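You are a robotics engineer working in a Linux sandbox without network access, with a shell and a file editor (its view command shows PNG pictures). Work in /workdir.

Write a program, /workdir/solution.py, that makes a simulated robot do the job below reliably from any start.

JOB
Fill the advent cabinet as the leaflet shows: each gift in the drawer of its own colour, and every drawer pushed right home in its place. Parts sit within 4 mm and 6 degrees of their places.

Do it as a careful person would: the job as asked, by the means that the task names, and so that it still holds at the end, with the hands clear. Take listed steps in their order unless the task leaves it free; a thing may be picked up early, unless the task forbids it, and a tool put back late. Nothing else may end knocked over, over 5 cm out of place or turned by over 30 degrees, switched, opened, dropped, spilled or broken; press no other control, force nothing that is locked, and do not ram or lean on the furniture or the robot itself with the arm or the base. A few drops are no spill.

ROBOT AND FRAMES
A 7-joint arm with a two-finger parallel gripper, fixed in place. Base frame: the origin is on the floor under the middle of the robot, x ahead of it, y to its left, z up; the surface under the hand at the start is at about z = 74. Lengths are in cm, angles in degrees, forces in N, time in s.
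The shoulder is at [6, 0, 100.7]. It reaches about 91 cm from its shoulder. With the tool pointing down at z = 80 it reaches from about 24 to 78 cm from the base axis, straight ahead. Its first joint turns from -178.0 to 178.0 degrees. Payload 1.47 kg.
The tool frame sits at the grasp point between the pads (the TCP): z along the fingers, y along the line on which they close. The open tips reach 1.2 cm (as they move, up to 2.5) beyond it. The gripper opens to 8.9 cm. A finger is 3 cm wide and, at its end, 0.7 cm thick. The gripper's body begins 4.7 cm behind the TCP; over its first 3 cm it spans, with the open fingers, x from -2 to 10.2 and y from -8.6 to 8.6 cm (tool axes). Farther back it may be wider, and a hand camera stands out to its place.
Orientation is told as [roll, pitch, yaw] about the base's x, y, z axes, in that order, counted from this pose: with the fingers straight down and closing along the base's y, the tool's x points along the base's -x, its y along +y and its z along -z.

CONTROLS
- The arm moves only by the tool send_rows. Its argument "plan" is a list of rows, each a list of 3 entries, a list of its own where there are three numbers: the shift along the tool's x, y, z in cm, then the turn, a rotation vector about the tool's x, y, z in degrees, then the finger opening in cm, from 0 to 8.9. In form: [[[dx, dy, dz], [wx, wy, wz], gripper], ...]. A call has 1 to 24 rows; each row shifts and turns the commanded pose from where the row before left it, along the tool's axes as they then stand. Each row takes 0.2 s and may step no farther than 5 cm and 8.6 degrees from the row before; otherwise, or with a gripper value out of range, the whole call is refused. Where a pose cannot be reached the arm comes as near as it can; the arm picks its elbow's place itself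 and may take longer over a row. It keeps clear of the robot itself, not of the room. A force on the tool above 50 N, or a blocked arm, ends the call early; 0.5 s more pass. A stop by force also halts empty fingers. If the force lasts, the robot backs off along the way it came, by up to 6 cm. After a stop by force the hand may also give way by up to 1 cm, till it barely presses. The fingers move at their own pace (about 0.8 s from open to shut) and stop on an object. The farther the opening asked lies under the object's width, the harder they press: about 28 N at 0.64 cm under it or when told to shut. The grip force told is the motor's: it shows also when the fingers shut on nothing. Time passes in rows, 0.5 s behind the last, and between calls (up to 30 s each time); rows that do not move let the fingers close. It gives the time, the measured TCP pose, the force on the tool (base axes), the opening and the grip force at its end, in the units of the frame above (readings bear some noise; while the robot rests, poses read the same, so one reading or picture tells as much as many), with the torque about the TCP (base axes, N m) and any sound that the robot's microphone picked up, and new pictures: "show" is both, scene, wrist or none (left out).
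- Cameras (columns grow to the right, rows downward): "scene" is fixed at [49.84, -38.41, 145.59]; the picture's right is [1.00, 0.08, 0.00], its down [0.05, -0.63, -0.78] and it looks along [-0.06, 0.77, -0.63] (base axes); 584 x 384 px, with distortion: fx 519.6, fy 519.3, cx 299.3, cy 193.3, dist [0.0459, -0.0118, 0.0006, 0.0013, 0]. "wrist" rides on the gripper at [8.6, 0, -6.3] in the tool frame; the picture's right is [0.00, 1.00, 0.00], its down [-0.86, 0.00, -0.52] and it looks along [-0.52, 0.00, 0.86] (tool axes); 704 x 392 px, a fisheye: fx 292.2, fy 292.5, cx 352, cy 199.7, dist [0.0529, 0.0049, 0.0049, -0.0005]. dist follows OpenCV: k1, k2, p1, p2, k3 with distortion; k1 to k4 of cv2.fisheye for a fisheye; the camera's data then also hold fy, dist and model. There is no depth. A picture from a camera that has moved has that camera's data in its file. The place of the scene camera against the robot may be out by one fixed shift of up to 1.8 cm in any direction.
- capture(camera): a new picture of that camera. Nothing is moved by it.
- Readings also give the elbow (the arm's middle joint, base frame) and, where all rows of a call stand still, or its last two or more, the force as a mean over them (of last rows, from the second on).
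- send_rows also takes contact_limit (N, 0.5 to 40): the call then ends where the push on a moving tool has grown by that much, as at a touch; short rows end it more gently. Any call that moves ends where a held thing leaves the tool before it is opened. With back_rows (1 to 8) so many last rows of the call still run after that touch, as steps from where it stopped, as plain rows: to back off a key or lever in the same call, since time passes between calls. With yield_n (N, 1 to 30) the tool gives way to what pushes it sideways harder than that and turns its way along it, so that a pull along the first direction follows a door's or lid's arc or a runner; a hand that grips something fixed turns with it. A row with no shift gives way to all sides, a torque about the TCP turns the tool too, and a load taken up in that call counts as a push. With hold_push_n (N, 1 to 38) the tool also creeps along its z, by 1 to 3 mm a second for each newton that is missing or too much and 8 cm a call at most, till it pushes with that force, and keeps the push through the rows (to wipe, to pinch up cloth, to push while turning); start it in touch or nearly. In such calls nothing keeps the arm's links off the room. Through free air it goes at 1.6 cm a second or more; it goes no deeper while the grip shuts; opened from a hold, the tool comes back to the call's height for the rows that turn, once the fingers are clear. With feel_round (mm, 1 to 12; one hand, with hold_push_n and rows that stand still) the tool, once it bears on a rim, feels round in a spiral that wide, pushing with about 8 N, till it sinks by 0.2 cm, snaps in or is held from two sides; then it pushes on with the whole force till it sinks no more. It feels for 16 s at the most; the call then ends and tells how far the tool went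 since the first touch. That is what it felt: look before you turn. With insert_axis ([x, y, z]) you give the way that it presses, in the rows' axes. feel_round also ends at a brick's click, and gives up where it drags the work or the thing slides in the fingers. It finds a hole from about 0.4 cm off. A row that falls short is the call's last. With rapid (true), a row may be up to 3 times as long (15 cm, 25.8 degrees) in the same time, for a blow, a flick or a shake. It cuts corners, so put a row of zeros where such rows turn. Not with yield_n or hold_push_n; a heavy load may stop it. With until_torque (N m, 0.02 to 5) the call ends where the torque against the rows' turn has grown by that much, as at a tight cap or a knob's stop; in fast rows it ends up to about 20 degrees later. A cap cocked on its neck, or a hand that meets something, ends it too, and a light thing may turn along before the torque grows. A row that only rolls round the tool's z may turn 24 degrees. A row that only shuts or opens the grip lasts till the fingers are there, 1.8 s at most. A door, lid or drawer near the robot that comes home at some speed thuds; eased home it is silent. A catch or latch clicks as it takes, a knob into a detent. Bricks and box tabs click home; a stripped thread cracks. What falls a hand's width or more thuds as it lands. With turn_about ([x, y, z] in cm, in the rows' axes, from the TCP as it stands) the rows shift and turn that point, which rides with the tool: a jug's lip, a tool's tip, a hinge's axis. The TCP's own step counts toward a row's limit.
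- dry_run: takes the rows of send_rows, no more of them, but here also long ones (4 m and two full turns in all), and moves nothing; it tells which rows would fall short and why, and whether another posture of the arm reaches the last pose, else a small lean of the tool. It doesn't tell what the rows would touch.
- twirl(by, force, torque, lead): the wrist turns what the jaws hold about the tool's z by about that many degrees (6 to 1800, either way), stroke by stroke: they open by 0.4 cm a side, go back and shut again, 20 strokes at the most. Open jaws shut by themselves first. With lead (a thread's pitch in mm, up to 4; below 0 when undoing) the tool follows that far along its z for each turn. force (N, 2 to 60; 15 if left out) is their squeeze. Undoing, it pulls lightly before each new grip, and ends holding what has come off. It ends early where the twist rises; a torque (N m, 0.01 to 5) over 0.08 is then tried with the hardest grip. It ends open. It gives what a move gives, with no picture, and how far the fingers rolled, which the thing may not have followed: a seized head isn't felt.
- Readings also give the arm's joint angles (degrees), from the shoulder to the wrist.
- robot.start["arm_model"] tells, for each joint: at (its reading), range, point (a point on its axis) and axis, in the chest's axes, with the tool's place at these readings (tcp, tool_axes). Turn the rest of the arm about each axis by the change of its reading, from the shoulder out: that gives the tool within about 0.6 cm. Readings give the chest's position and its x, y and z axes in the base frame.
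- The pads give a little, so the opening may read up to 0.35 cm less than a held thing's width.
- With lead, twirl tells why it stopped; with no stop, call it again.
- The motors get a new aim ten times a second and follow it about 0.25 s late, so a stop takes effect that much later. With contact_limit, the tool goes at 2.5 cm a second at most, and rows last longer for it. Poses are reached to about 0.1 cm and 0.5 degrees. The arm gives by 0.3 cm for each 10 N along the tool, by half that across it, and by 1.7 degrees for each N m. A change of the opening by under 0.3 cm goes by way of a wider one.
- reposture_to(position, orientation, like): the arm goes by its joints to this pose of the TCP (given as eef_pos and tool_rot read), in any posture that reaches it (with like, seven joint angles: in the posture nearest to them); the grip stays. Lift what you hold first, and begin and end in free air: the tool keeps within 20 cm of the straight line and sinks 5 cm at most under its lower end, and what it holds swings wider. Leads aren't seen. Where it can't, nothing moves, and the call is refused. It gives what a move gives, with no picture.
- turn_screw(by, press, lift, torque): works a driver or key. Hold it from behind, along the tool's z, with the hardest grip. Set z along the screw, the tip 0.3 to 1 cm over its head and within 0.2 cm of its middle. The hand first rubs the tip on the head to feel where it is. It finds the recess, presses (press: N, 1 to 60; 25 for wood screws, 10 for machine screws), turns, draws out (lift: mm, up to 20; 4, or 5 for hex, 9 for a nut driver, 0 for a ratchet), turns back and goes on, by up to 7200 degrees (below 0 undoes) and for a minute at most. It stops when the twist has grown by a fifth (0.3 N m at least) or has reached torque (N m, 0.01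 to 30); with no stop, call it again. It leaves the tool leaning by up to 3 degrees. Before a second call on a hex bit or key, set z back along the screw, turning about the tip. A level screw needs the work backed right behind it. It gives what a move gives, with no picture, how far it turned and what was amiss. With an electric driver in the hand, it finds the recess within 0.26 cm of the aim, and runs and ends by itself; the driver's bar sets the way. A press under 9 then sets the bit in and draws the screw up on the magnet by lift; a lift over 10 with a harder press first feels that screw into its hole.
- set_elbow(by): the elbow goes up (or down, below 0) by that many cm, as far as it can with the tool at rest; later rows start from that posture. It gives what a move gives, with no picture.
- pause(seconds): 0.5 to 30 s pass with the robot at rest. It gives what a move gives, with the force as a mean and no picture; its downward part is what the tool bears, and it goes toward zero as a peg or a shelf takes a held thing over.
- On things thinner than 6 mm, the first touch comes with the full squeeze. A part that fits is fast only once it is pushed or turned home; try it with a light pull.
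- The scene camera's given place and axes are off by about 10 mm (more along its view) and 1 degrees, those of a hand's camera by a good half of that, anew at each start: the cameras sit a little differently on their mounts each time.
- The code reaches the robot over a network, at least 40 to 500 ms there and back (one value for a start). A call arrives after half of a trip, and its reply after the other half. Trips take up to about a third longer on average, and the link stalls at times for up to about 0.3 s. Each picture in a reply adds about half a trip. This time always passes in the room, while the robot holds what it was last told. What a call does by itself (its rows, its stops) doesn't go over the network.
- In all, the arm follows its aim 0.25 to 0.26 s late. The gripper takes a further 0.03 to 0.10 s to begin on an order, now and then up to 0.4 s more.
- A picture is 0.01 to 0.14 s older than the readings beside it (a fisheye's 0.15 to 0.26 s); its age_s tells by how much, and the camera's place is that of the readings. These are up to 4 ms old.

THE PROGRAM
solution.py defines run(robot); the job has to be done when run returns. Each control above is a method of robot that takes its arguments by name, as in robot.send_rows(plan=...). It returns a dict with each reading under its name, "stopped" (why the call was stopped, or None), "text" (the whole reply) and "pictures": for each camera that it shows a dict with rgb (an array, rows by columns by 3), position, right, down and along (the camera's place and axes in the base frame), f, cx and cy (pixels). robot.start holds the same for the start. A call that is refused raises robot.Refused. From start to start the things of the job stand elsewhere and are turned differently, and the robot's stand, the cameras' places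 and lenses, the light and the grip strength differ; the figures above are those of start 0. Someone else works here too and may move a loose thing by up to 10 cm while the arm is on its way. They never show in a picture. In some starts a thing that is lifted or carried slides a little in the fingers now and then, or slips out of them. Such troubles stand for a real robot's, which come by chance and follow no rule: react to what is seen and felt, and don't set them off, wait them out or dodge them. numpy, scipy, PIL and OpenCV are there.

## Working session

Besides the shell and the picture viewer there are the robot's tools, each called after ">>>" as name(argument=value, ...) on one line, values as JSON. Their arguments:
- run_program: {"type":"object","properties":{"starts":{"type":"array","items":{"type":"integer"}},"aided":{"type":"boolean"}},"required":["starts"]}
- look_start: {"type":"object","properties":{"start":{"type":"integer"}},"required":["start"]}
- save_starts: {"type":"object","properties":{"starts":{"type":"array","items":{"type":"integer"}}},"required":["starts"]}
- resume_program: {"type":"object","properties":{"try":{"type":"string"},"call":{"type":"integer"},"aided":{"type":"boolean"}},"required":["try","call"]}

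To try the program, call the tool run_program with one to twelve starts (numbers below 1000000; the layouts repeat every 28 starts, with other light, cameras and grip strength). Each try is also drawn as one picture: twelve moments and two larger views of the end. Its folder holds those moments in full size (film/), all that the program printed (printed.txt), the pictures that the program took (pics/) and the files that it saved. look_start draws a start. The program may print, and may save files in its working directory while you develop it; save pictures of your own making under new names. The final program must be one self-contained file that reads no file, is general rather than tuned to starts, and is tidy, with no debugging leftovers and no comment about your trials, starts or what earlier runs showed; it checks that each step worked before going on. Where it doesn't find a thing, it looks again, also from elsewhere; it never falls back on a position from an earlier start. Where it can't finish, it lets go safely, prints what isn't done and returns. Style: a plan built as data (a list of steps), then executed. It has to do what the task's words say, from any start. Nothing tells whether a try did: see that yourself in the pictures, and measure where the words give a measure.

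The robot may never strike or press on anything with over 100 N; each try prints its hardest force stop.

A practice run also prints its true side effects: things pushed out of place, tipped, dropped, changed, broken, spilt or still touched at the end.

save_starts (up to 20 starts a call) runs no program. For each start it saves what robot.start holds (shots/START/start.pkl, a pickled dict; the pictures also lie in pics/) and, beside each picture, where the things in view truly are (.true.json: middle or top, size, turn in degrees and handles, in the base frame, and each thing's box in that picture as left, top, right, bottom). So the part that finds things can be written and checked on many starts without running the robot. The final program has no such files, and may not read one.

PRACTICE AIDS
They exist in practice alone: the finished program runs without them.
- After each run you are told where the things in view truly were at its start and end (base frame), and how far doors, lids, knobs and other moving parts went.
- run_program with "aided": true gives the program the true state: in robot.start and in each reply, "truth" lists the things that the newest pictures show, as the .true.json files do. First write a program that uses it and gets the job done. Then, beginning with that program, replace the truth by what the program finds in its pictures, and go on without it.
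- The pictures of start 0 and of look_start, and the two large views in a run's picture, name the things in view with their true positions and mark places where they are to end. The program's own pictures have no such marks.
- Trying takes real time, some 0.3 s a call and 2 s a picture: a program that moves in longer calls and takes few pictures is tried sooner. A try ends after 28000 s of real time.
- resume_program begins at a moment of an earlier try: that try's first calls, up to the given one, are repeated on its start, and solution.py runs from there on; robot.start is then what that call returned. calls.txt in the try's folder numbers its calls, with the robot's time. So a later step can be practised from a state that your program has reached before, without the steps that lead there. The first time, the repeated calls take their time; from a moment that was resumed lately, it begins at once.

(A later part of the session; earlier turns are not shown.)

```bash
cd /workdir; cat src/c_vision.py src/d_search.py
```

```text
# ---------------------------------------------------------------- pictures

def ramp(value, start, width):
    return np.clip((value - start) / width + 0.5, 0, 1)


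def lookup(layer, pixels):
    """A picture layer's values at an array of pixel places; zero outside."""
    flat = pixels.reshape(-1, 2).astype(np.float32)
    rows = -(-len(flat) // 1000)
    grid = np.resize(flat, (rows, min(len(flat), 1000), 2))
    values = cv2.remap(layer, grid, None, cv2.INTER_LINEAR).reshape(-1, *layer.shape[2:])
    return values[:len(flat)].reshape(pixels.shape[:-1] + layer.shape[2:])


@lru_cache(None)
def paint_table(colour):
    """A colour's soft regions, without and with glare, over half degrees of hue and half per cents of saturation."""
    layers = np.zeros((2, 202, 722), np.float32)
    for layer, regions in zip(layers, (PAINTS, GLARING_PAINTS)):
        cv2.fillPoly(layer, [(2 * np.add(regions[colour], (wrapped, 0))).astype(np.int32) for wrapped in (0, 360)], 1)
    return cv2.blur(np.dstack(layers), (7, 15))


class Camera:
    """What is learnt about the hand camera: how it really sits on its mount, and its colour cast."""

    def __init__(self):
        self.error = np.eye(4)
        self.gain = None

    def balance(self, rgb):
        """Take the dark board in the middle of a picture for neutral grey."""
        middle = rgb[40:270, 100:-100].reshape(-1, 3).astype(float)
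        value = middle.max(1)
        dark = middle[(value > 25) & (value < 100) & (middle.min(1) > 0.72 * value)]
        self.gain = dark.mean() / dark.mean(0) if len(dark) > 500 else np.ones(3)


class View:
    """A picture of the hand's fisheye camera, with the hand's pose and opening."""

    def __init__(self, picture, camera, tool, opening):
        self.camera, self.tool, self.opening = camera, tool, opening
        axes = np.array([picture["right"], picture["down"], picture["along"]]).T
        self.given = pose(picture["position"], Rotation.from_matrix(axes).as_matrix())
        self.focal = np.array([picture["f"], picture["fy"]])
        self.centre = np.array([picture["cx"], picture["cy"]])
        self.dist = np.array(picture["dist"])
        if camera.gain is None:
            camera.balance(picture["rgb"])
        self.rgb = (picture["rgb"] * camera.gain / 255).astype(np.float32)
        self.hsv = cv2.cvtColor(cv2.GaussianBlur(self.rgb, (0, 0), 0.7), cv2.COLOR_RGB2HSV)
        self.glare = ramp(cv2.GaussianBlur(picture["rgb"], (0, 0), 0.7).max(2).astype(np.float32), 243, 14)
        self.paints = {}
        self.mask_fingers()

    @property
    def pose(self):
        return self.given @ self.camera.error

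    @property
    def eye(self):
        return self.pose[:3, 3]

    def project(self, points):
        T = self.pose
        local = (points - T[:3, 3]) @ T[:3, :3]
        off = np.hypot(local[..., 0], local[..., 1]) + 1e-9
        angle = np.arctan2(off, local[..., 2])
        bent = angle * (1 + np.polyval([*self.dist[::-1], 0], np.minimum(angle, 1.6) ** 2))
        return local[..., :2] * (bent / off)[..., None] * self.focal + self.centre

    def cover(self, mask, points):
        """Clear the convex outline of the points out of a mask."""
        cv2.fillConvexPoly(mask, cv2.convexHull(self.project(points).round().astype(np.int32)), 0)

    def mask_fingers(self):
        """Work out the lens's circle without the fingers."""
        mask = np.zeros(self.rgb.shape[:2], np.float32)
        cv2.circle(mask, tuple(self.centre.astype(int).tolist()), int(self.focal[0] * 1.15), 1, -1)
        for solid in finger_solids(self.opening):
            self.cover(mask, apply(self.tool, np.vstack([solid.corners, solid.edges(1.0)[:, 0]])))
        self.clear = cv2.erode(mask, np.ones((7, 7)), borderValue=0)

    def clear_of(self, things):
        mask = self.clear.copy()
        for thing in things:
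            self.cover(mask, apply(thing.pose, thing.shape.outline))
        return cv2.erode(mask, np.ones((5, 5)))

    def paint(self, colour):
        """How well each pixel has this colour, from 0 to 1."""
        if colour not in self.paints:
            hue, saturation, value = cv2.split(self.hsv)
            if colour == "black":
                match = ramp(-value, -0.13, 0.1)
            elif colour == "dark":
                match = ramp(-saturation, -0.3, 0.15) * ramp(-value, -0.38, 0.15)
            elif colour == "white":
                match = ramp(-saturation, -0.2, 0.2) * ramp(value, 0.36, 0.15)
            elif colour == "print":
                lines = ramp(cv2.morphologyEx(value, cv2.MORPH_BLACKHAT, np.ones((7, 7))), 0.12, 0.08)
                match = (5 * cv2.blur(lines, (25, 25))).clip(0, 1) * ramp(cv2.blur(self.paint("white"), (35, 35)), 0.3, 0.3)
            else:
                plain, glaring = cv2.split(cv2.remap(paint_table(colour), 2 * hue, 200 * saturation, cv2.INTER_LINEAR))
                match = (plain + (glaring - plain) * self.glare) * ramp(saturation * value, 0.05, 0.04)
            self.paints[colour] = match
        return self.paints[colour]


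# ---------------------------------------------------------------- fitting shapes to edges

OUTLINE, TRIM, CREASES = "outline", "trim", "creases"


def hidden(origin, points, things):
    """Which points are behind one of the things."""
    behind = np.zeros(len(points), bool)
    if len(points):
        middle = points.mean(0)
        spread = np.linalg.norm(points - middle, axis=1).max()
        for other in things:
            reach = np.clip((other.place - origin) @ unit(middle - origin), 0, np.linalg.norm(middle - origin))
            if np.linalg.norm(origin + unit(middle - origin) * reach - other.place) < other.shape.radius + spread:
                back = inverse(other.pose)
                behind |= other.shape.entries(apply(back, origin), apply(back, points)).min(0) < 0.995
    return behind


def visible_edges(thing, view, others, kind):
    """The edge points that a view should show: place, direction, a one pixel step outward, and if recessed.

    The kind is OUTLINE for the outline of what is painted, TRIM for that of the rest, or CREASES for the edges
    within what is painted. Of an unpainted thing all edges count, but of a recess only its outline.
    """
    shape, eye = thing.shape, view.eye
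    origin = apply(inverse(thing.pose), eye)
    point, along, first, second = shape.edges.transpose(1, 0, 2)
    ray = point - origin
    facing = ((ray * first).sum(1) < 0).astype(int) + ((ray * second).sum(1) < 0)
    across = unit(np.cross(ray, along))
    across *= np.sign((across * (first + second)).sum(1) + 1e-9)[:, None]
    keep = (facing > 0) & (np.abs((unit(ray) * along).sum(1)) < 0.97) & ~(shape.edge_recessed & (facing == 2))
    if shape.painted:
        keep &= (shape.edge_painted == (kind != TRIM)) & ((facing == 1) | ((first * second).sum(1) < 0.5))
    keep = np.flatnonzero(keep)
    keep = keep[shape.entries(origin, (point + 0.02 * (first + second))[keep]).min(0) > 0.997]
    if shape.painted:
        alike = [s.painted == (kind != TRIM) for s in shape.solids]
        outer = (facing[keep] == 1) & np.isinf(shape.entries(origin, (point + 0.04 * across)[keep])[alike].min(0))
        keep = keep[outer != (kind == CREASES)]
    point = apply(thing.pose, point)
    if len(keep):
        keep = keep[lookup(view.clear, view.project(point[keep])) > 0.9]
        keep = keep[~hidden(eye, point[keep], others)]
    step = across * np.linalg.norm(ray, axis=1, keepdims=True) / view.focal[0]
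    R = thing.pose[:3, :3]
    return point[keep], along[keep] @ R.T, step[keep] @ R.T, shape.edge_recessed[keep]


def find_edges(thing, view, others, reach, kind=OUTLINE):
    """Search across the expected edges. Gives the points, their steps, the offsets found and their weights."""
    point, along, step, recessed = visible_edges(thing, view, others, kind)
    if not len(point):
        return point, step, np.zeros(0), np.zeros(0)
    pixel = view.project(point)
    across = view.project(point + step) - pixel
    beside = 1.5 * unit(view.project(point + 0.05 * along) - pixel)
    offsets = np.arange(-reach - 2.5, reach + 2.6, 0.5)
    lines = pixel[:, None] + across[:, None] * offsets[:, None]
    lines = np.array([lines + k * beside[:, None] for k in (-1, 0, 1)])
    rgb = lookup(view.rgb, lines).mean(0)
    slope = np.linalg.norm(rgb[:, 2:] - rgb[:, :-2], axis=2)
    before, here, after = slope[:, 3:-5], slope[:, 4:-4], slope[:, 5:-3]
    grey = rgb.mean(2)
    weight = (here >= before) * (here > after) * np.clip(here / (grey[:, 5:-5] + 0.15) / 0.08 - 0.15, 0, 1)
    weight[recessed] *= (grey[:, 4:-6] > grey[:, 6:-4])[recessed]
    if thing.colour and kind == OUTLINE and not thing.is_packed:
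        strength = lookup(view.paint(thing.colour), lines).mean(0) * np.ptp(rgb, axis=2)
        inside, outside = strength[:, :-10], strength[:, 10:]
        weight = weight * np.clip((inside - outside) / (inside + outside + 0.02), 0, 1) ** 2
    offsets = offsets[5:-5]
    rows = np.arange(len(point))
    best = (weight * here ** 0.3 * np.exp(-(offsets / reach) ** 2)).argmax(1)
    a, b, c = before[rows, best], here[rows, best], after[rows, best]
    found = offsets[best] + np.clip(0.25 * (c - a) / (2 * b - a - c + 1e-9), -0.5, 0.5)
    return point, step, found, weight[rows, best]


ANY_WAY = np.eye(6)
FLAT = ANY_WAY[:, [0, 1, 5]]


def moved(T, twist):
    """The pose shifted by twist[:3] and turned about its origin by twist[3:] (radians)."""
    return pose(T[:3, 3] + twist[:3], from_rotvec(np.degrees(twist[3:])) @ T[:3, :3])


def fit(things, views, others, reaches, freedoms=None, camera=None):
    """Move things till their edges lie on those in the views; with a camera, correct its mount too.

    A thing's freedom is a matrix whose columns are the twists that it may make.
    """
    freedoms = freedoms or [ANY_WAY] * len(things)
    starts = np.cumsum([0] + [f.shape[1] for f in freedoms])
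    size = starts[-1] + (6 if camera else 0)
    damping = [np.diag(f.T @ np.diag([1, 1, 1, 10, 10, 10]) @ f) for f in freedoms]
    damping = np.diag(np.concatenate(damping + ([[3, 3, 3, 1e4, 1e4, 1e4]] if camera else [])))
    for reach in reaches:
        blocks, offsets, weights = [], [], []
        for (i, thing), view in itertools.product(enumerate(things), views):
            rest = [t for t in (*things, *others) if t.name != thing.name]
            point, step, found, weight = find_edges(thing, view, rest, reach)
            pull = step / (step ** 2).sum(1, keepdims=True)
            block = np.zeros((len(point), size))
            block[:, starts[i]:starts[i + 1]] = np.hstack([pull, np.cross(point - thing.place, pull)]) @ freedoms[i]
            if camera:
                R, eye = view.pose[:3, :3], view.eye
                block[:, -6:] = -np.hstack([pull @ R, np.cross(point - eye, pull) @ R])
            blocks.append(block)
            offsets.append(found)
            weights.append(weight)
        A, b, weight = np.vstack(blocks), np.concatenate(offsets), np.concatenate(weights)
        change = np.zeros(size)
        for scale in np.maximum(0.7, reach * np.array([1, 0.5, 0.25, 0.25])):
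            w = weight / (1 + ((A @ change - b) / scale) ** 2)
            change = np.linalg.solve(A.T @ (A * w[:, None]) + damping, A.T @ (w * b))
        for i, thing in enumerate(things):
            thing.pose = moved(thing.pose, freedoms[i] @ change[starts[i]:starts[i + 1]])
        if camera:
            camera.error = camera.error @ moved(np.eye(4), change[-6:])


def edges_shown(thing, views, others, kind, tolerance=1.2):
    """For each of a thing's expected edge points, how well the views show it in its place."""
    rest = [t for t in others if t.name != thing.name]
    found, weight = np.hstack([find_edges(thing, view, rest, 2.5, kind)[2:] for view in views])
    return np.sqrt(weight) * np.exp(-0.5 * (found / tolerance) ** 2)


def edge_support(thing, views, others, kind=OUTLINE, tolerance=1.2):
    """The share of a thing's expected edges that the views show in their place."""
    shown = edges_shown(thing, views, others, kind, tolerance)
    return shown.sum() / (len(shown) + 5)


# ---------------------------------------------------------------- comparing silhouettes with colours

DISC = np.array([(x, y, 0) for x in np.linspace(-1, 1, 23) for y in np.linspace(-1, 1, 23) if x * x + y * y <= 1])

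Overlap = namedtuple("Overlap", "cover trim stray seen")


def silhouette(part, view, others, size=1.15):
    """Points on a disc over a part, as a view sees it: which meet the part, which its paint, and which count."""
    shape, back = part.shape, inverse(part.pose)
    others = [t for t in others if t.name != part.name]
    points = part.place + size * shape.radius * DISC @ align(Z, unit(part.place - view.eye)).T
    entries = shape.entries(apply(back, view.eye), apply(back, points))
    hit = np.isfinite(entries.min(0))
    painted = hit & np.array([s.painted for s in shape.solids])[entries.argmin(0)]
    rays = points - view.eye
    free = lookup(view.clear, view.project(points)) > 0.9
    free &= ~hidden(view.eye, view.eye + rays * np.where(hit, entries.min(0), 1)[:, None], others)
    free &= painted | ~hidden(view.eye, view.eye + 1.5 * rays, [t for t in others if t.colour == part.colour])
    return points, hit, painted, free


def overlap(part, views, others):
    """Compare a part's expected silhouette with its colour in the views.

    Gives the overlap over the union; how much of its knob, base or ribbon has the colour of that, less a half,
    and how much the part's own instead; and the number of views' worth seen.
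    """
    common = union = trim = stray = trim_area = seen = 0
    for view in views:
        points, hit, painted, free = silhouette(part, view, others)
        pixels = view.project(points)
        paint = lookup(view.paint(part.colour), pixels)
        weight = (30 / np.linalg.norm(part.place - view.eye)) ** 2
        common += weight * (paint * painted)[free].sum()
        union += weight * np.maximum(paint * (painted | ~hit | (part.shape is not PARCEL)), painted)[free].sum()
        seen += (painted & free).sum() / max(1, painted.sum())
        trimmed = free & hit & ~painted
        if trimmed.any():
            trim += weight * (lookup(view.paint(part.shape.solids[-1].finish), pixels[trimmed]) - 0.5).sum()
            stray += weight * paint[trimmed].sum()
            trim_area += weight * trimmed.sum()
    return Overlap(common / (union + 1), trim / (trim_area + 10), stray / (trim_area + 10), seen)


def centre_on_colour(part, views, others):
    """Shift a part over the table till its silhouette has the same middle as the patch of its colour."""
    for _ in range(3):
        shift, total = np.zeros(3), 0.1
        for view in views:
            points, _, painted, free = silhouette(part, view, others, 1.3)
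            shown, expected = lookup(view.paint(part.colour), view.project(points)) * free, painted & free
            if shown.sum() > 5 and expected.sum() > 5:
                step, ray = shown @ points / shown.sum() - points[expected].mean(0), unit(part.place - view.eye)
                weight = expected.sum() * ray[2] ** 2 / np.linalg.norm(part.place - view.eye) ** 2
                shift, total = shift + 100 * weight * (step - ray * step[2] / ray[2]), total + 100 * weight
        part.pose = shifted(part.pose, shift / total)


# ---------------------------------------------------------------- searching the table

GRID_STEP, GRID_HALF, GRID_MIDDLE = 0.5, 160, np.array([40.0, 35.0])
GRID = np.dstack(np.meshgrid(*[np.arange(-GRID_HALF, GRID_HALF + 1) * GRID_STEP] * 2)) + GRID_MIDDLE


def votes(colour, z, views, covering=()):
    """For each place of the grid at one height, the share of the views that show a colour there."""
    points = np.dstack([GRID, np.full(GRID.shape[:2], z)])
    total, count = 0, 0.1
    for view in views:
        pixels = view.project(points)
        seen = lookup(view.clear_of(covering), pixels) * (35 / np.linalg.norm(points - view.eye, axis=2)) ** 2
        total, count = total + seen * lookup(view.paint(colour), pixels), count + seen
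    return (total / count).astype(np.float32)


def rim(colour, z, x, y, bands):
    """Signs along the four sides of a rectangle; a band is its distance outward from and to, and its weight."""
    return [(colour, z, [(x, (y[0] - b, y[0] - a), w) for a, b, w in bands]),
            (colour, z, [(x, (y[1] + a, y[1] + b), w) for a, b, w in bands]),
            (colour, z, [((x[0] - b, x[0] - a), y, w) for a, b, w in bands]),
            (colour, z, [((x[1] + a, x[1] + b), y, w) for a, b, w in bands])]


# A large thing is told by signs: a colour at a height, and weighted patches where it should or shouldn't be.
SIGNS = {
    BOARD: rim("dark", TABLE_Z + 0.9, both(BOARD_SIZE[0] / 2), both(BOARD_SIZE[1] / 2), [(-4, 0, 1), (0, 4, -1)]),
    CABINET: rim("white", BOARD_Z + 1.8, both(PLINTH[0] / 2), (0, PLINTH[1]), [(-3, -1.5, -0.6), (-1, 1, 1), (2, 4, -0.6)])
    + [("wood", BOARD_Z + 9, [(both(9), (1, 5), 0.5)])],
    LEAFLET: [("white", TABLE_Z + 1, [(both(20), (0.5, 3), 1), (both(20), (-4, -1), -1)]),
              ("white", TABLE_Z + 1, [((-20, -17), (0.5, 6), 1), ((-25, -22), (0.5, 6), -1)]),
              ("white", TABLE_Z + 1, [((17, 20), (0.5, 6), 1), ((22, 25), (0.5, 6), -1)]),
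              ("print", TABLE_Z + 12, [(both(20), (3, 9), 3)])]}


def likely_poses(shape, views, others, z, yaws, count):
    """Upright poses at which the signs of a large thing are best met."""
    maps = {key: votes(*key, views, others) for key in {sign[:2] for sign in SIGNS[shape]}}
    size, found = GRID.shape[:2], []
    for yaw in yaws:
        spin = cv2.getRotationMatrix2D((GRID_HALF, GRID_HALF), yaw, 1)
        sums = {key: np.pad(cv2.integral(cv2.warpAffine(m, spin, size), sdepth=cv2.CV_32F), 80, "edge")
                for key, m in maps.items()}
        score = 0
        for colour, height, patches in SIGNS[shape]:
            contrast = 0
            for x, y, weight in patches:
                (x0, x1), (y0, y1) = (np.array([x, y]) / GRID_STEP).round().astype(int) + [80, 81]
                a, b, c, d = (sums[colour, height][j:j + size[0], i:i + size[1]] for j in (y0, y1) for i in (x0, x1))
                contrast = contrast + (a - b - c + d) * np.float32(weight / ((x1 - x0) * (y1 - y0)))
            score = score + np.sqrt(contrast.clip(0) + 0.03)
        offset = GRID.reshape(-1, 2)[score.argmax()] - GRID_MIDDLE
        found.append((score.max(), pose((*GRID_MIDDLE, z), turn(Z, yaw)) @ pose((*offset, 0))))
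    poses = []
    for _, T in sorted(found, key=lambda f: -f[0]):
        if all(distance > 3 or angle > 15 for distance, angle in (apart(T, other) for other in poses)):
            poses.append(T)
    return poses[:count]


def best_fit(thing, poses, views, others, freedom):
    """Fit a large thing from each of the poses. Gives the share of its edges seen at the best, and that pose."""
    options = [thing.at(T) for T in poses]
    for option in options:
        fit([option], views, others, [9, 6], [FLAT])
        fit([option], views, others, [6, 4], [freedom])
    return max(((edge_support(o, views, others), o.pose) for o in options), key=lambda o: o[0])


def find_blob(part, views, others):
    """Where the views best agree on a patch of a part's colour and size, and how well it is filled."""
    covering = [t for t in others if t.shape in (CABINET, LEAFLET) or t.colour == part.colour]
    seen = votes(part.colour, BOARD_Z - 0.2 + part.shape.high[2], views, covering)
    fill = cv2.GaussianBlur(seen, (0, 0), 3.2 if part.shape is DRAWER else 1.4)
    if part.shape is not DRAWER:
        fill -= 0.7 * cv2.GaussianBlur(seen, (0, 0), 4.5)
    return GRID.reshape(-1, 2)[fill.argmax()], fill.max()


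def board_margin(board, points):
    """How far points lie inside the board's outline, seen from above."""
    return (np.array(BOARD_SIZE[:2]) / 2 - np.abs(apply(inverse(board.pose), points)[..., :2])).min(-1)


def likeness(part, views, others):
    """A score for a part's pose: about 1 where the views show it just so."""
    cover, trim, stray, _ = overlap(part, views, others)
    return 0.7 * cover + 0.3 * edge_support(part, views, others) + 0.1 * (trim - stray)


def ways_to_lie(part, place, board):
    """The poses in which a part may lie at a place: on the board, beside it, or leaning on its edge.

    Each comes with its freedom, and with a doubt that is the greater the rarer such a pose is.
    """
    shape, middle = part.shape, np.array([*place[:2], BOARD_Z])
    margin = board_margin(board, middle)
    floors = [z for z, possible in ((BOARD_Z, margin > -0.6), (TABLE_Z, margin < 0.6 - shape.high[0])) if possible]
    inward = unit(np.array([board_margin(board, middle + 0.1 * axis) - margin for axis in (X, Y, Z)]))
    lean = turn(np.cross(inward, Z), np.degrees(np.arctan(0.8 / shape.radius)))
    for up, period in RESTS[shape]:
        for yaw in range(0, period, 30 if period < 360 else 45):
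            R, doubt = turn(Z, yaw) @ align(up, Z), 0.0 if up is Z else 0.04
            for floor in floors:
                yield standing(shape, place, R, floor), FLAT, doubt
            if abs(margin) < shape.radius + 0.3:
                yield standing(shape, place, lean @ R, TABLE_Z), ANY_WAY, doubt + 0.02


def find_rest(part, place, views, others, board):
    """How a part lies near a place, and the score of that pose. The pose that it was known in has a head start."""
    guess = part.at(standing(part.shape, place, np.eye(3), BOARD_Z - 0.2))
    centre_on_colour(guess, views[:2], others)
    reach = max(5, round(0.6 * views[0].focal[0] / np.linalg.norm(guess.place - views[0].eye)))
    options = [(part.at(T), freedom, doubt) for T, freedom, doubt in ways_to_lie(part, guess.place, board)]
    for option, freedom, _ in options:
        fit([option], views[:2], others, [reach, 5], [freedom])
    options = sorted(options, key=lambda o: o[2] - np.dot(overlap(o[0], views[:2], others), (1, 0.1, -0.1, 0)))[:6]
    if part.pose is not None and np.linalg.norm(part.place - guess.place) < 1.5:
        options.append((part.at(part.pose), FLAT if is_level(part) else ANY_WAY, -0.03))
    scored = []
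    for option, freedom, doubt in options:
        fit([option], views, others, [6, 4, 3], [freedom])
        if freedom is FLAT or abs(option.bottom - TABLE_Z) < 0.6:
            scored.append((likeness(option, views, others) - doubt, option.pose))
    return max(scored, key=lambda o: o[0], default=(0, None))


def is_level(part):
    """Whether a part lies flat on one of its faces or, if it is round, on its side."""
    up = np.abs(part.pose[2, :3])
    return up.max() > 0.9998 or part.shape in (REEL, POT) and up[2] < 0.02


def orient_drawer(drawer, views, others, known):
    """Of a drawer's four poses with the same silhouette, the one whose knob and hollow the views show."""
    def score(option):
        _, trim, stray, _ = overlap(option, views, others)
        knob, creases = (edges_shown(option, views, others, kind, 1.4) ** 2 - 0.33 for kind in (TRIM, CREASES))
        return (trim - 4 * stray + (0.2 * knob.sum() + 0.05 * creases.sum()) / len(views)
                + 0.3 * (option.tilt < 45) + 0.3 * (known is not None and apart(option.pose, known)[1] < 20))

    return max((drawer.at(drawer.pose @ pose(R=R)) for R in (np.eye(3), turn(X, 180), turn(Y, 180), turn(Z, 180))),
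               key=score).pose
```

```bash
cd /workdir; cat src/e_arm.py src/f_world.py
```

```text
# ---------------------------------------------------------------- the arm

REST_AXES = np.diag([-1.0, 1.0, -1.0])
WRIST_LENGTH = 24.7
STRIDE = 3.0


def hand(towards, pitch=0.0):
    """Tool axes with the camera on the side of this heading, and the fingers tipped that way by pitch."""
    return turn(Z, towards) @ turn(Y, -pitch) @ np.diag([1.0, -1.0, -1.0])


class Kinematics:
    """The arm's model. Its plain postures have the elbow about upright and the wrist untwisted."""

    AGILITY = np.array([1, 1, 0.3, 1, 1, 1, 1])

    def __init__(self, start):
        model, chest = start["arm_model"], np.array(start["chest position"])
        self.zero = np.array(model["at"])
        self.points, self.axes = np.array(model["point"]) + chest, unit(np.array(model["axis"]))
        self.tool = pose(np.array(model["tcp"]) + chest, np.array(model["tool_axes"]).T)
        self.shoulder = self.points[0]
        self.low, self.high = (np.array(model["range"]) + [10, -10]).T
        self.low[2:6], self.high[2:5] = (-45, 31, -140, -30), (45, 161, 140)

    def forward(self, joints):
        """The tool's pose, and a point on each joint's axis with its direction."""
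        R, t = np.eye(3), np.zeros(3)
        points, axes = np.empty((7, 3)), np.empty((7, 3))
        for i in range(7):
            points[i], axes[i] = R @ self.points[i] + t, R @ self.axes[i]
            R = R @ turn(self.axes[i], joints[i] - self.zero[i])
            t = points[i] - R @ self.points[i]
        return pose(t, R) @ self.tool, points, axes

    def polar(self, point):
        """The distance and the bearing of a point from the shoulder, seen from above."""
        offset = point[:2] - self.shoulder[:2]
        return np.linalg.norm(offset), heading(offset)

    def cartesian(self, radius, bearing, z):
        return turn(Z, bearing) @ X * radius + [*self.shoulder[:2], z]

    def solve(self, T, seed):
        """The posture near the seed that reaches a pose with room to spare, or None."""
        joints = np.array(seed, float)
        joints[2] /= 2
        for _ in range(25):
            now, points, axes = self.forward(joints)
            turn_left = 0.5 * np.cross(now[:3, :3].T, T[:3, :3].T).sum(0)
            error = np.r_[(T[:3, 3] - now[:3, 3]) / 30, turn_left]
            if np.abs(error).max() < 1e-3:
                fits = (joints >= self.low).all() and (joints <= self.high).all() and apart(now, T)[1] < 1
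                return joints if fits else None
            J = np.vstack([np.cross(axes, now[:3, 3] - points).T / 30, axes.T]) * self.AGILITY
            step = self.AGILITY * (J.T @ np.linalg.solve(J @ J.T + 1e-4 * np.eye(6), error))
            joints += np.degrees(step) * min(1, 0.6 / np.abs(step).max())
        return None

    def posture(self, T):
        """A posture for a pose, or None."""
        wrist = apply(T, (0, 0, -WRIST_LENGTH))
        if np.linalg.norm(wrist - self.shoulder) > 72:
            return None
        radius, bearing = self.polar(wrist)
        shoulder, elbow = np.interp(radius, [20, 50, 72], [-30, 20, 65]), np.interp(radius, [20, 50, 72], [155, 105, 45])
        bend = turn(Y, shoulder + elbow).T @ turn(Z, bearing).T @ T[:3, 2]
        flexion = angle_between(bend, Z)
        roll, spin = np.clip(heading(bend), -100, 100) * min(1, flexion / 25), self.parameters(T)[5]
        return self.solve(T, [bearing, shoulder, 0, elbow, roll, max(10, flexion), -spin - roll / 2])

    def track(self, poses):
        """The postures along a way, or None if the arm can't follow it."""
        postures = [self.posture(poses[0])]
        for T in poses[1:]:
            if postures[-1] is None:
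                break
            postures.append(self.solve(T, postures[-1]))
        return None if postures[-1] is None else postures

    def parameters(self, T):
        """A tool pose as the arm sees it: radius, bearing, height, two angles of lean, and the hand's spin."""
        radius, bearing = self.polar(T[:3, 3])
        R = turn(Z, bearing).T @ T[:3, :3]
        lean = align(-Z, R[:, 2])
        return np.array([radius, bearing, T[2, 3], *rotvec(lean)[:2], heading(lean.T @ R[:, 0])])

    def from_parameters(self, radius, bearing, z, roll, pitch, spin):
        return pose(self.cartesian(radius, bearing, z), turn(Z, bearing) @ from_rotvec((roll, pitch, 0)) @ hand(spin))

    def arc(self, A, B):
        """Poses on the way from A (left out) to B that goes round the robot and never winds the wrist up."""
        a, b = self.parameters(A), self.parameters(B)
        length = np.linalg.norm([b[0] - a[0], np.radians(b[1] - a[1]) * max(a[0], b[0]), b[2] - a[2]])
        angle = abs(b[1] + b[5] - a[1] - a[5]) + np.linalg.norm((b - a)[3:5])
        n = int(max(length / STRIDE, angle / 7.5)) + 1
        return [self.from_parameters(*(a + (b - a) * k / n)) for k in range(1, n + 1)]


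def line(A, B, step=STRIDE):
    """Poses on the straight way from A (left out) to B."""
    distance, angle = apart(A, B)
    n = int(max(distance / step, angle / 8.4)) + 1
    w = rotvec(A[:3, :3].T @ B[:3, :3])
    return [pose(A[:3, 3] + (B[:3, 3] - A[:3, 3]) * k / n, A[:3, :3] @ from_rotvec(w * k / n))
            for k in range(1, n + 1)]


class Arm:
    """Sends moves to the robot and keeps its last readings."""

    def __init__(self, robot):
        self.robot, self.grip = robot, WIDE_OPEN
        self.note(robot.start)

    def note(self, reading):
        turned = Rotation.from_euler("xyz", reading["tool_rot"], degrees=True).as_matrix()
        self.reading, self.opening, self.joints = reading, reading["opening"], np.array(reading["joint angles"])
        self.pose = pose(reading["eef_pos"], turned @ REST_AXES)

    def send(self, rows, **options):
        """Gives True if all rows ran."""
        for first in range(0, len(rows), 24):
            self.note(self.robot.send_rows(plan=rows[first:first + 24], **options))
            if self.reading["stopped"] or any(key.startswith("out of reach") for key in self.reading):
                return False
        return True

    def rest(self, rows=1, **options):
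        return self.send([[[0, 0, 0], [0, 0, 0], self.grip]] * rows, **options)

        self.grip = float(np.clip(opening, 0, WIDE_OPEN))
        self.rest(2)

    def follow(self, poses, pace=4.0, **options):
        """Go through the poses, at most pace cm in a row."""
        rows, now = [], self.pose
        for target in poses:
            for T in line(now, target, pace):
                step = inverse(now) @ T
                rows.append([step[:3, 3].tolist(), rotvec(step[:3, :3]).tolist(), self.grip])
                now = T
        return self.send(rows, **options)

    def settle(self, T, within=0.05):
        """Take out what is left of the error at a pose."""
        for _ in range(4):
            distance, angle = apart(self.pose, T)
            if distance < within and angle < 10 * within:
                break
            self.follow([T], 0.5)

    def reposture(self, T, joints):
        """Go to a pose by the joints."""
        angles = Rotation.from_matrix(T[:3, :3] @ REST_AXES).as_euler("xyz", degrees=True)
        self.note(self.robot.reposture_to(position=T[:3, 3].tolist(), orientation=angles.tolist(), like=joints.tolist()))


# ---------------------------------------------------------------- what is where

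class World:
    """The things on the table, as far as the pictures have shown them. A thing without a pose is missing."""

    def __init__(self, arm):
        self.arm, self.camera = arm, Camera()
        self.table = Thing("table", TABLE, T=pose(Z * TABLE_Z))
        self.board, self.leaflet = Thing("board", BOARD), Thing("leaflet", LEAFLET)
        self.cabinet = Thing("cabinet", CABINET)
        self.drawers = {c: Thing(f"{c} drawer", DRAWER, c) for c, _, _, _ in LEAFLET_STEPS}
        self.gifts = {c: Thing(f"{c} gift", shape, c) for c, shape, _, _ in LEAFLET_STEPS}
        self.parts = [*self.drawers.values(), *self.gifts.values()]
        self.things = [self.board, self.cabinet, self.leaflet, *self.parts]

    def known(self):
        """The things found, but for the board that lies under them."""
        return [t for t in self.things[1:] if t.pose is not None]

    def besides(self, thing):
        """The things found, but for this one and what it holds."""
        return [t for t in self.known() if t is not thing and t.holder is not thing and not t.is_packed]

    def missing(self):
        return [t for t in self.things if t.offset is None]

    def loose(self):
        return [t for t in self.parts if t.holder is None and t.pose is not None]

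    def picture(self):
        self.arm.rest(show="wrist")
        return View(self.arm.reading["pictures"]["wrist"], self.camera, self.arm.pose, self.arm.opening)

    def calibrate(self, things, views, reaches):
        """Learn the camera's place from things that are known to stand flat."""
        fit(things, views, self.known(), reaches, [FLAT] * len(things), self.camera)
        for view in views:
            view.mask_fingers()

    def find(self, thing, views):
        """Search the views for a thing; it gets a pose only if they show it well."""
        others = self.besides(thing)
        if thing is self.board:
            poses = likely_poses(BOARD, views, [], TABLE_Z, range(0, 180, 3), 1)
            score, T = best_fit(thing, poses, views, [], FLAT)
            found = score > 0.25
        elif thing is self.leaflet:
            facing = heading(self.board.place) - 90 + np.arange(-60, 61, 3)
            poses = likely_poses(LEAFLET, views, [t for t in others if t is self.cabinet], TABLE_Z, facing, 3)
            score, T = best_fit(thing, poses, views, others, FLAT)
            found = score > 0.4
        elif thing is self.cabinet:
            poses = likely_poses(CABINET, views, [], BOARD_Z, range(0, 360, 3), 2)
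            poses += [T @ pose(Y * (PLINTH[1] - 2 * PLINTH_LIP), turn(Z, 180)) for T in poses]
            score, T = best_fit(thing, poses, views, others, ANY_WAY)
            found = score > 0.68
        else:
            place, fill = find_blob(thing, views, others)
            return fill > (0.55 if thing.shape is DRAWER else 0.15) and self.identify(thing, place, views)
        thing.pose = T if found else None
        return found

    def identify(self, part, place, views):
        """Work out how a loose part lies near a place."""
        others = self.besides(part)
        guess = part.at(pose((*place[:2], BOARD_Z + 1)))
        views = sorted(views, key=lambda v: np.linalg.norm(v.eye - guess.place) / (overlap(guess, [v], others).seen + 1e-3))[:4]
        score, T = find_rest(part, place, views, others, self.board)
        if score < 0.4 or overlap(part.at(T), views, others).seen < 0.5:
            return False
        part.put(orient_drawer(part.at(T), views, others, part.pose) if part.shape is DRAWER else T)
        return True

    def review(self, view):
        """Search a view for the parts that it doesn't show as expected; those that aren't in it are missing."""
        for part in self.loose():
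            if np.linalg.norm(part.place - view.eye) < 45:
                cover, _, _, seen = overlap(part, [view], self.besides(part))
                if seen > 0.8 and cover < (0.5 if part.shape is DRAWER else 0.25):
                    if not self.find(part, [view]) and cover < 0.15:
                        part.lose()

    def follow_cabinet(self, view):
        """Correct the cabinet's place from a near view; it is missing if the view doesn't show it there."""
        cabinet = self.cabinet
        fit([cabinet], [view], self.known(), [14, 8, 5, 3, 3], [FLAT])
        if edge_support(cabinet, [view], self.known(), tolerance=2) < 0.55:
            cabinet.lose()

    def follow_load(self, load, view):
        """Find how a held part sits in the fingers. Gives how far it has slid, and by what angle it has turned."""
        before, closing = load.pose, self.arm.pose[:3, 1]
        ray = unit(load.place - view.eye)
        twists = [[*closing, 0, 0, 0], [*np.cross(closing, ray), 0, 0, 0]]
        if load.shape is DRAWER:
            twists += [[*ray, 0, 0, 0], [0, 0, 0, *closing]]
        fit([load], [view], self.besides(load), [16, 10], [np.transpose(twists[:2])])
        fit([load], [view], self.besides(load), [8, 5, 3, 3], [np.transpose(twists)])
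        return np.linalg.norm(np.cross(load.place - before[:3, 3], closing)), apart(load.pose, before)[1]

    def follow_drawer(self, drawer, view):
        """Find how far out of its cell a drawer stands. Gives False if the view doesn't show it there."""
        along = np.r_[self.cabinet.pose[:3, 1], 0, 0, 0][:, None]
        fit([drawer], [view], self.besides(drawer), [14, 8, 4, 3], [along])
        return overlap(drawer, [view], self.besides(drawer)).cover > 0.5
```

```bash
cd /workdir; cat src/g_planner.py
```

```text
# ---------------------------------------------------------------- planning grips and ways

HOVER = 7.0            # the hand looks at a thing from this far over its grip
LIFT = 1.8             # a thing is lifted this far, and higher only where its way needs it
FRONT_PITCH = 30.0     # the hand's lean while it works at the cabinet's front
LOOK_GAP = 3.5         # a held drawer waits this far before its cell while the camera takes aim
SLIDE_IN = 3.3         # how far a drawer is slid into its cell before it is let go
GIFT_BITE = 0.7        # how much of a gift the fingertips cover to put it in
TIPS_IN_DRAWER = 0.6   # fingers that hold a gift fit this far into a drawer

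# The space that parts are kept out of where the cabinet is to stand.
CABINET_ROOM = Shape([box(both(15), (-2, 16), (0, 12))], 2.0)

Grip = namedtuple("Grip", "pose width opening")
Move = namedtuple("Move", "grip target")

# Grips on a loose part: the hand's pitch, and how far the fingertips' middle is off the part's along z and x.
BITES = [(0, 0.3, 0), (15, 0.3, 0.4), (-15, 0.3, -0.4), (30, 0.3, 0.8), (0, -0.25, 0), (-30, 0.3, -0.8),
         (45, 0.3, 1.1), (60, -0.35, 0.2), (-30, -0.2, 0.7)]


def above(T, height=None):
    """The pose over a grip from which the hand looks and comes down; the gable's grip is high already."""
    height = height or (HOVER if T[2, 3] < BOARD_Z + 12 else HOVER - 2)
    back = Z - T[:3, 2]
    return shifted(T, back * height / back[2])


def grips_at(tips, R, width):
    """A grip with the middle of the fingertips at a place, for a roomy and for a narrow approach."""
    T = pose(tips - R[:, 2] * tip_reach(width), R)
    return [Grip(T, width, round(width + room, 1)) for room in (1.7, 0.9)]


def width_along(shape, axis):
    return np.ptp(shape.painted_corners @ axis)


def loose_grips(part):
    """Grips on a part however it lies, in its own frame."""
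    up = part.pose[2, :3]
    axes = [X, Y, Z]
    if part.shape in (REEL, POT):
        first = heading(up) + 90
        axes = [turn(Z, first + a) @ X for a in range(0, 180, 30)] + [Z]
    grips = []
    for y in [sign * axis for axis in axes for sign in (1, -1) if abs(axis @ up) < 0.55]:
        z = unit(y * (y @ up) - up)
        for pitch, deep, aside in BITES:
            R = np.array([np.cross(y, z), y, z]).T @ turn(Y, pitch)
            over_knob = part.shape is DRAWER and y[1] != 0
            tips = Z * 0.4 if over_knob else R @ (aside, 0, deep)
            grips += grips_at(tips, R, width_along(part.shape, y))
    return grips


def grips_for(grips, up):
    """Those grips with which a part can be set down with this axis up."""
    return [g for g in grips for x, y, z in [up @ g.pose[:3, :3]] if -0.52 < x < 0.88 and abs(y) < 0.1 and z < 0]


def top_grips(gift):
    """Grips on the very top of an upright gift, across that side which goes along the drawer."""
    step = {PARCEL: 180, CUBE: 90}.get(gift.shape, 30)
    tips = Z * (gift.shape.high[2] - GIFT_BITE)
    return [g for a in range(0, 360, step) for g in grips_at(tips, hand(a), width_along(gift.shape, hand(a)[:, 1]))]


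def front_grips():
    """Grips on the front of a drawer's sides, which leave the rest free to go into a cell."""
    R = hand(90, FRONT_PITCH)
    w, d, h = DRAWER_SIZE
    corner = R[:, 0] * FINGER_HALF_WIDTH
    return grips_at(np.array([0, d / 2 - SLIDE_IN - 0.25 - corner[1], 0.4 - h / 2 + corner[2]]), R, w)


def gable_grips():
    tips = np.array([0, BODY_DEPTH - GABLE_THICKNESS / 2, GABLE_TOP - 3.6])
    return [Grip(pose(tips - hand(a, p)[:, 2] * tip_reach(0.4), hand(a, p)), GABLE_THICKNESS, 3.0)
            for p in (0, 15, 30) for a in (0, 180)]


def drop_poses():
    """The hand's poses, in a drawer's frame, at which it lets a gift go."""
    return [pose(Z * (DRAWER_SIZE[2] / 2 - TIPS_IN_DRAWER + tip_reach(2.5)), hand(a)) for a in (0, 180)]


def push_pose(short):
    """The hand's pose, in the frame of a drawer that is home, with the fingers so far short of its front."""
    R = hand(90, FRONT_PITCH)
    return pose(np.array([0, -DRAWER_SIZE[1] / 2 - short, 0.2]) - R @ (FINGER_HALF_WIDTH, 0, tip_reach(2.1)), R)


def before_cell(distance):
    """A drawer's pose, in the frame of its home, with its back so far before the cabinet's front."""
    return pose((0, -DRAWER_SIZE[1] - HOME_DEPTH - distance, 0.12))


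def upward_axis(part):
    """The axis of a part that would point up if it lay level."""
    up = part.pose[2, :3]
    if part.shape in (REEL, POT) and abs(up[2]) < 0.7:
        return unit(up * (1, 1, 0))
    return np.eye(3)[np.abs(up).argmax()] * np.sign(up[np.abs(up).argmax()])


def anywhere(*_):
    return True


class Planner:
    """Finds grips, spots and ways that the arm can reach without touching anything."""

    def __init__(self, kinematics, world):
        self.kinematics, self.world = kinematics, world

    def obstacles(self, but=()):
        return [t for t in self.world.known()
                if t not in but and t.holder not in but and t.holder is not self.world.arm and not t.is_packed]

    def touched(self, bodies, obstacles, margin):
        """The obstacles that one of the bodies comes too near to."""
        return [t for t in obstacles if any(is_near(b, t, margin + 1.2 * (t.shape is LEAFLET)) for b in bodies)]

    def hand_at(self, T, opening):
        return Thing("hand", hand_shape(round(opening, 1)), T=T)

    def is_clear(self, T, opening, obstacles, margin=0.3):
        body = self.hand_at(T, opening)
        floors = [t for t in (self.world.table, self.world.board) if t.pose is not None]
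        return not self.touched([body], floors, 0.15) and not any(self.touched([body], [t], margin) for t in obstacles)

    def can_descend(self, T, grip, obstacles):
        """Whether the hand can come down to a pose from above, and close or open there."""
        way = [T] + line(T, above(T), 2.4)
        margin = 0.15 + (grip.opening - grip.width) / 5
        return (self.is_clear(T, grip.width, [], margin) and all(self.is_clear(P, grip.opening, obstacles, margin) for P in way)
                and self.kinematics.track([way[-1], T]) is not None)

    def strain(self, T):
        """How awkward a pose is for the arm."""
        radius, _, _, roll, pitch, spin = self.kinematics.parameters(T)
        return np.hypot(roll, pitch) / 12 + (spin / 110) ** 4 + (max(0, abs(radius - 53) - 8) / 7) ** 2

    def usable_grips(self, thing, grips, obstacles=None):
        """Those of the grips with which the hand can take a thing, the best first."""
        obstacles = self.obstacles([thing]) if obstacles is None else obstacles
        now = self.kinematics.parameters(self.world.arm.pose)[5]

        def cost(grip):
            T = thing.pose @ grip.pose
            return (self.strain(T) + abs(self.kinematics.parameters(T)[5] - now) / 150
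                    + 3 * (grip.opening - grip.width < 1.2) + 2 * (grip.width > 5) + abs(T[2, 1]) * 3)

        return (g for g in sorted(grips, key=cost) if self.can_descend(thing.pose @ g.pose, g, obstacles))

    def has_grip(self, thing, grips, obstacles=None):
        return next(self.usable_grips(thing, grips, obstacles), None) is not None

    def is_flat(self, part):
        """Whether a part stands level, well on the board or well beside it."""
        margins = board_margin(self.world.board, apply(part.pose, part.shape.painted_corners))
        return part.tilt < 1 and (margins.min() > -0.6 or margins.max() < 0)

    def is_ready(self, part, obstacles):
        """Whether a gift can be picked, or a drawer be filled and picked, right where it stands."""
        if not self.is_flat(part):
            return False
        if part.shape is not DRAWER:
            return self.has_grip(part, top_grips(part), obstacles)
        drops = [Grip(T, 2.5, 3.4) for T in drop_poses()]
        return (self.has_grip(part, front_grips()[:1], obstacles) and self.has_grip(part, drops, obstacles)
                and not self.touched([part], obstacles, 1.0))

    def spots(self, part, up, obstacles):
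        """Free poses on the board for a part with one of its axes up, the handiest first."""
        board, shape = self.world.board, part.shape
        half = np.array(BOARD_SIZE[:2]) / 2 - shape.radius - 0.5
        places = apply(board.pose, [(x, y, 0) for x in np.linspace(*both(half[0]), 23) for y in np.linspace(*both(half[1]), 10)])
        room = np.min([t.shape.hull.distance(apply(inverse(t.pose), places + Z * 2)) - 3 * (t.shape.radius > 10)
                       for t in obstacles], axis=0) - shape.high[1]
        radius = np.array([self.kinematics.polar(p)[0] for p in places])
        cost = (np.linalg.norm(places - part.place, axis=1) / 15 + (np.maximum(0, np.abs(radius - 53) - 4) / 5) ** 2
                + np.maximum(0, 5 - room) * 0.7)
        for i in [i for i in np.argsort(cost) if room[i] > 1.2][:45]:
            facing = self.kinematics.polar(places[i])[1] - 90
            for yaw in (0, 40, -40, 80, -80, 120, -120, 180):
                yield standing(shape, places[i], turn(Z, facing + yaw) @ align(up, Z), BOARD_Z)

    def move_to_spot(self, part, up, accept, keep_clear=(), held_by=None):
        """A grip and a free spot, with this axis of the part up, that accept(part there, obstacles) agrees to."""
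        obstacles = self.obstacles([part])
        grips = [held_by] if held_by else list(itertools.islice(self.usable_grips(part, grips_for(loose_grips(part), up)), 6))
        for target in self.spots(part, up, obstacles + list(keep_clear)) if grips else ():
            there = part.at(target)
            if self.touched([there], obstacles + list(keep_clear), 1.2) or not accept(there, obstacles):
                continue
            for grip in grips:
                T = target @ grip.pose
                if abs(self.kinematics.parameters(T)[5]) < 155 and self.can_descend(T, grip, obstacles):
                    return Move(grip, target)
        return None

    def relocation(self, part, keep_clear=()):
        """A move that makes a part ready, or brings it nearer to that. A toppled one is turned a quarter at a time."""
        axis = upward_axis(part)

        def can_be_righted(there, obstacles):
            return self.has_grip(there, grips_for(loose_grips(there), Z), obstacles)

        if axis[2] > 0:
            aims = [(Z, self.is_ready), (Z, anywhere)]
        elif axis[2] < 0:
            aims = [(side, can_be_righted) for side in (Y, X, -Y, -X)] + [(axis, anywhere)]
        else:
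            aims = [(Z, self.is_ready), (axis, can_be_righted)]
        return next(filter(None, (self.move_to_spot(part, *aim, keep_clear) for aim in aims)), None)

    def in_the_way(self, part):
        """The fewest things that must go for the hand to take a part, and the hand where it would grip."""
        fixed = [t for t in self.obstacles([part]) if t.shape in (CABINET, LEAFLET)]
        for standing_by in (fixed, [t for t in fixed if t.shape is LEAFLET]):
            options = []
            for grip in itertools.islice(self.usable_grips(part, loose_grips(part), standing_by), 20):
                T = part.pose @ grip.pose
                hands = [self.hand_at(P, grip.opening) for P in (T, shifted(T, Z * 3.5), above(T))]
                options.append((self.touched(hands, self.obstacles([part]), 0.6), hands))
            options = [(things, hands) for things, hands in options if things]
            if options:
                return min(options, key=lambda o: len(o[0]))
        return [], []

    def lane(self, cabinet, home):
        """The hand's poses as it brings a drawer down before a cell, slides it in and pushes it home."""
        grip = front_grips()[0].pose
        way = [cabinet @ home @ before_cell(d) @ grip for d in (LOOK_GAP, 0.5, -SLIDE_IN)]
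        return [shifted(way[0], Z * 4), *way, cabinet @ home @ push_pose(0)]

    def is_workable(self, T):
        """Whether a cabinet at this pose stands flat on the board with all of its cells in easy reach."""
        plinth = apply(T, CABINET.solids[0].corners)
        lanes = [self.lane(T, cell(column, row)) for column in (0, 3) for row in (0, 1)]
        leaflet = [t for t in self.obstacles() if t.shape is LEAFLET]
        return (board_margin(self.world.board, plinth).min() > -0.5 and angle_between(T[:3, 2], Z) < 1.5
                and abs(self.kinematics.parameters(lanes[0][1])[5] + self.kinematics.parameters(lanes[3][1])[5]) < 110
                and all(self.kinematics.track(way) and self.is_clear(way[-1], 6, leaflet) for way in lanes))

    def shut_in(self, cabinet):
        """The loose parts that a cabinet keeps the hand from."""
        leaflet = [t for t in self.obstacles() if t.shape is LEAFLET]
        return [part for part in self.touched([cabinet], self.world.loose(), 9)
                if not self.has_grip(part, loose_grips(part), [cabinet, *leaflet])
                and self.has_grip(part, loose_grips(part), leaflet)]

    def cabinet_move(self, stuck=(), held_by=None):
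        """A move that makes the cabinet workable, and the few parts that must go first; none of them is stuck."""
        cabinet, board = self.world.cabinet, self.world.board.pose
        if board[:2, 1] @ (board[:2, 3] - self.kinematics.shoulder[:2]) < 0:
            board = board @ pose(R=turn(Z, 180))
        fixed = [t for t in self.obstacles([cabinet]) if t.shape is LEAFLET]
        grips = [held_by] if held_by else list(self.usable_grips(cabinet, gable_grips(), fixed))
        options = []
        for x, y in itertools.product(range(-18, 19, 3), (6.5, 4, 1.5)):
            there = cabinet.at(board @ pose((x, y, BOARD_SIZE[2])))
            crowd = self.touched([there], self.world.loose(), 2.0)
            if not self.touched([there], fixed, 1.5) and not set(crowd) & set(stuck):
                options.append((len(crowd) + abs(x) / 9 + (6.5 - y) / 4, there, crowd))
        for _, there, crowd in sorted(options, key=lambda o: o[0]):
            grip = next((g for g in grips if self.can_descend(there.pose @ g.pose, g, fixed)), None)
            if grip and self.is_workable(there.pose):
                crowd += [part for part in self.shut_in(there) if part not in crowd]
                if not set(crowd) & set(stuck):
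                    return Move(grip, there.pose), crowd
        return None, []

    def route(self, goal, opening, load=None):
        """The lowest free way to a pose, as legs: straight up, across, and up or down. None if there is none."""
        start, obstacles = self.world.arm.pose, self.obstacles([load] if load else [])
        lowest = start[2, 3] if load else max(start[2, 3], goal[2, 3])
        for height in lowest + np.r_[0:8:1.5, 9:max(10, 112 - lowest):3]:
            A, B = (shifted(T, Z * (height - T[2, 3])) for T in (start, goal))
            legs = [line(start, A), self.kinematics.arc(A, B), line(B, goal)]
            way = [T for leg in legs for T in leg if apart(T, start)[0] + apart(T, start)[1] / 5 > 0.8] or [goal]
            if all(self.is_passable(T, opening, load, obstacles, start, goal) for T in way):
                postures = self.kinematics.track(way)
                if postures and all(self.forearm_is_clear(q) for q in postures[::2]):
                    return legs
        return None

    def is_passable(self, T, opening, load, obstacles, start, goal):
        """Whether the hand and its load have room at a pose of a way; less will do near its ends."""
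        aside = min(np.linalg.norm((T - E)[:2, 3]) + apart(T, E)[1] / 5 for E in (start, goal))
        margin = min(1.2, 0.1 + 0.4 * aside)
        if load and self.touched([load.at(T @ load.offset)], [*obstacles, self.world.board], margin):
            return False
        return self.is_clear(T, opening, obstacles, margin)

    def forearm_is_clear(self, joints):
        points = np.linspace(*self.kinematics.forward(joints)[1][[3, 5]], 8)
        return all(t.shape.hull.distance(apply(inverse(t.pose), points)).min() > 6.5
                   for t in self.obstacles() if t.shape in (CABINET, LEAFLET))
```

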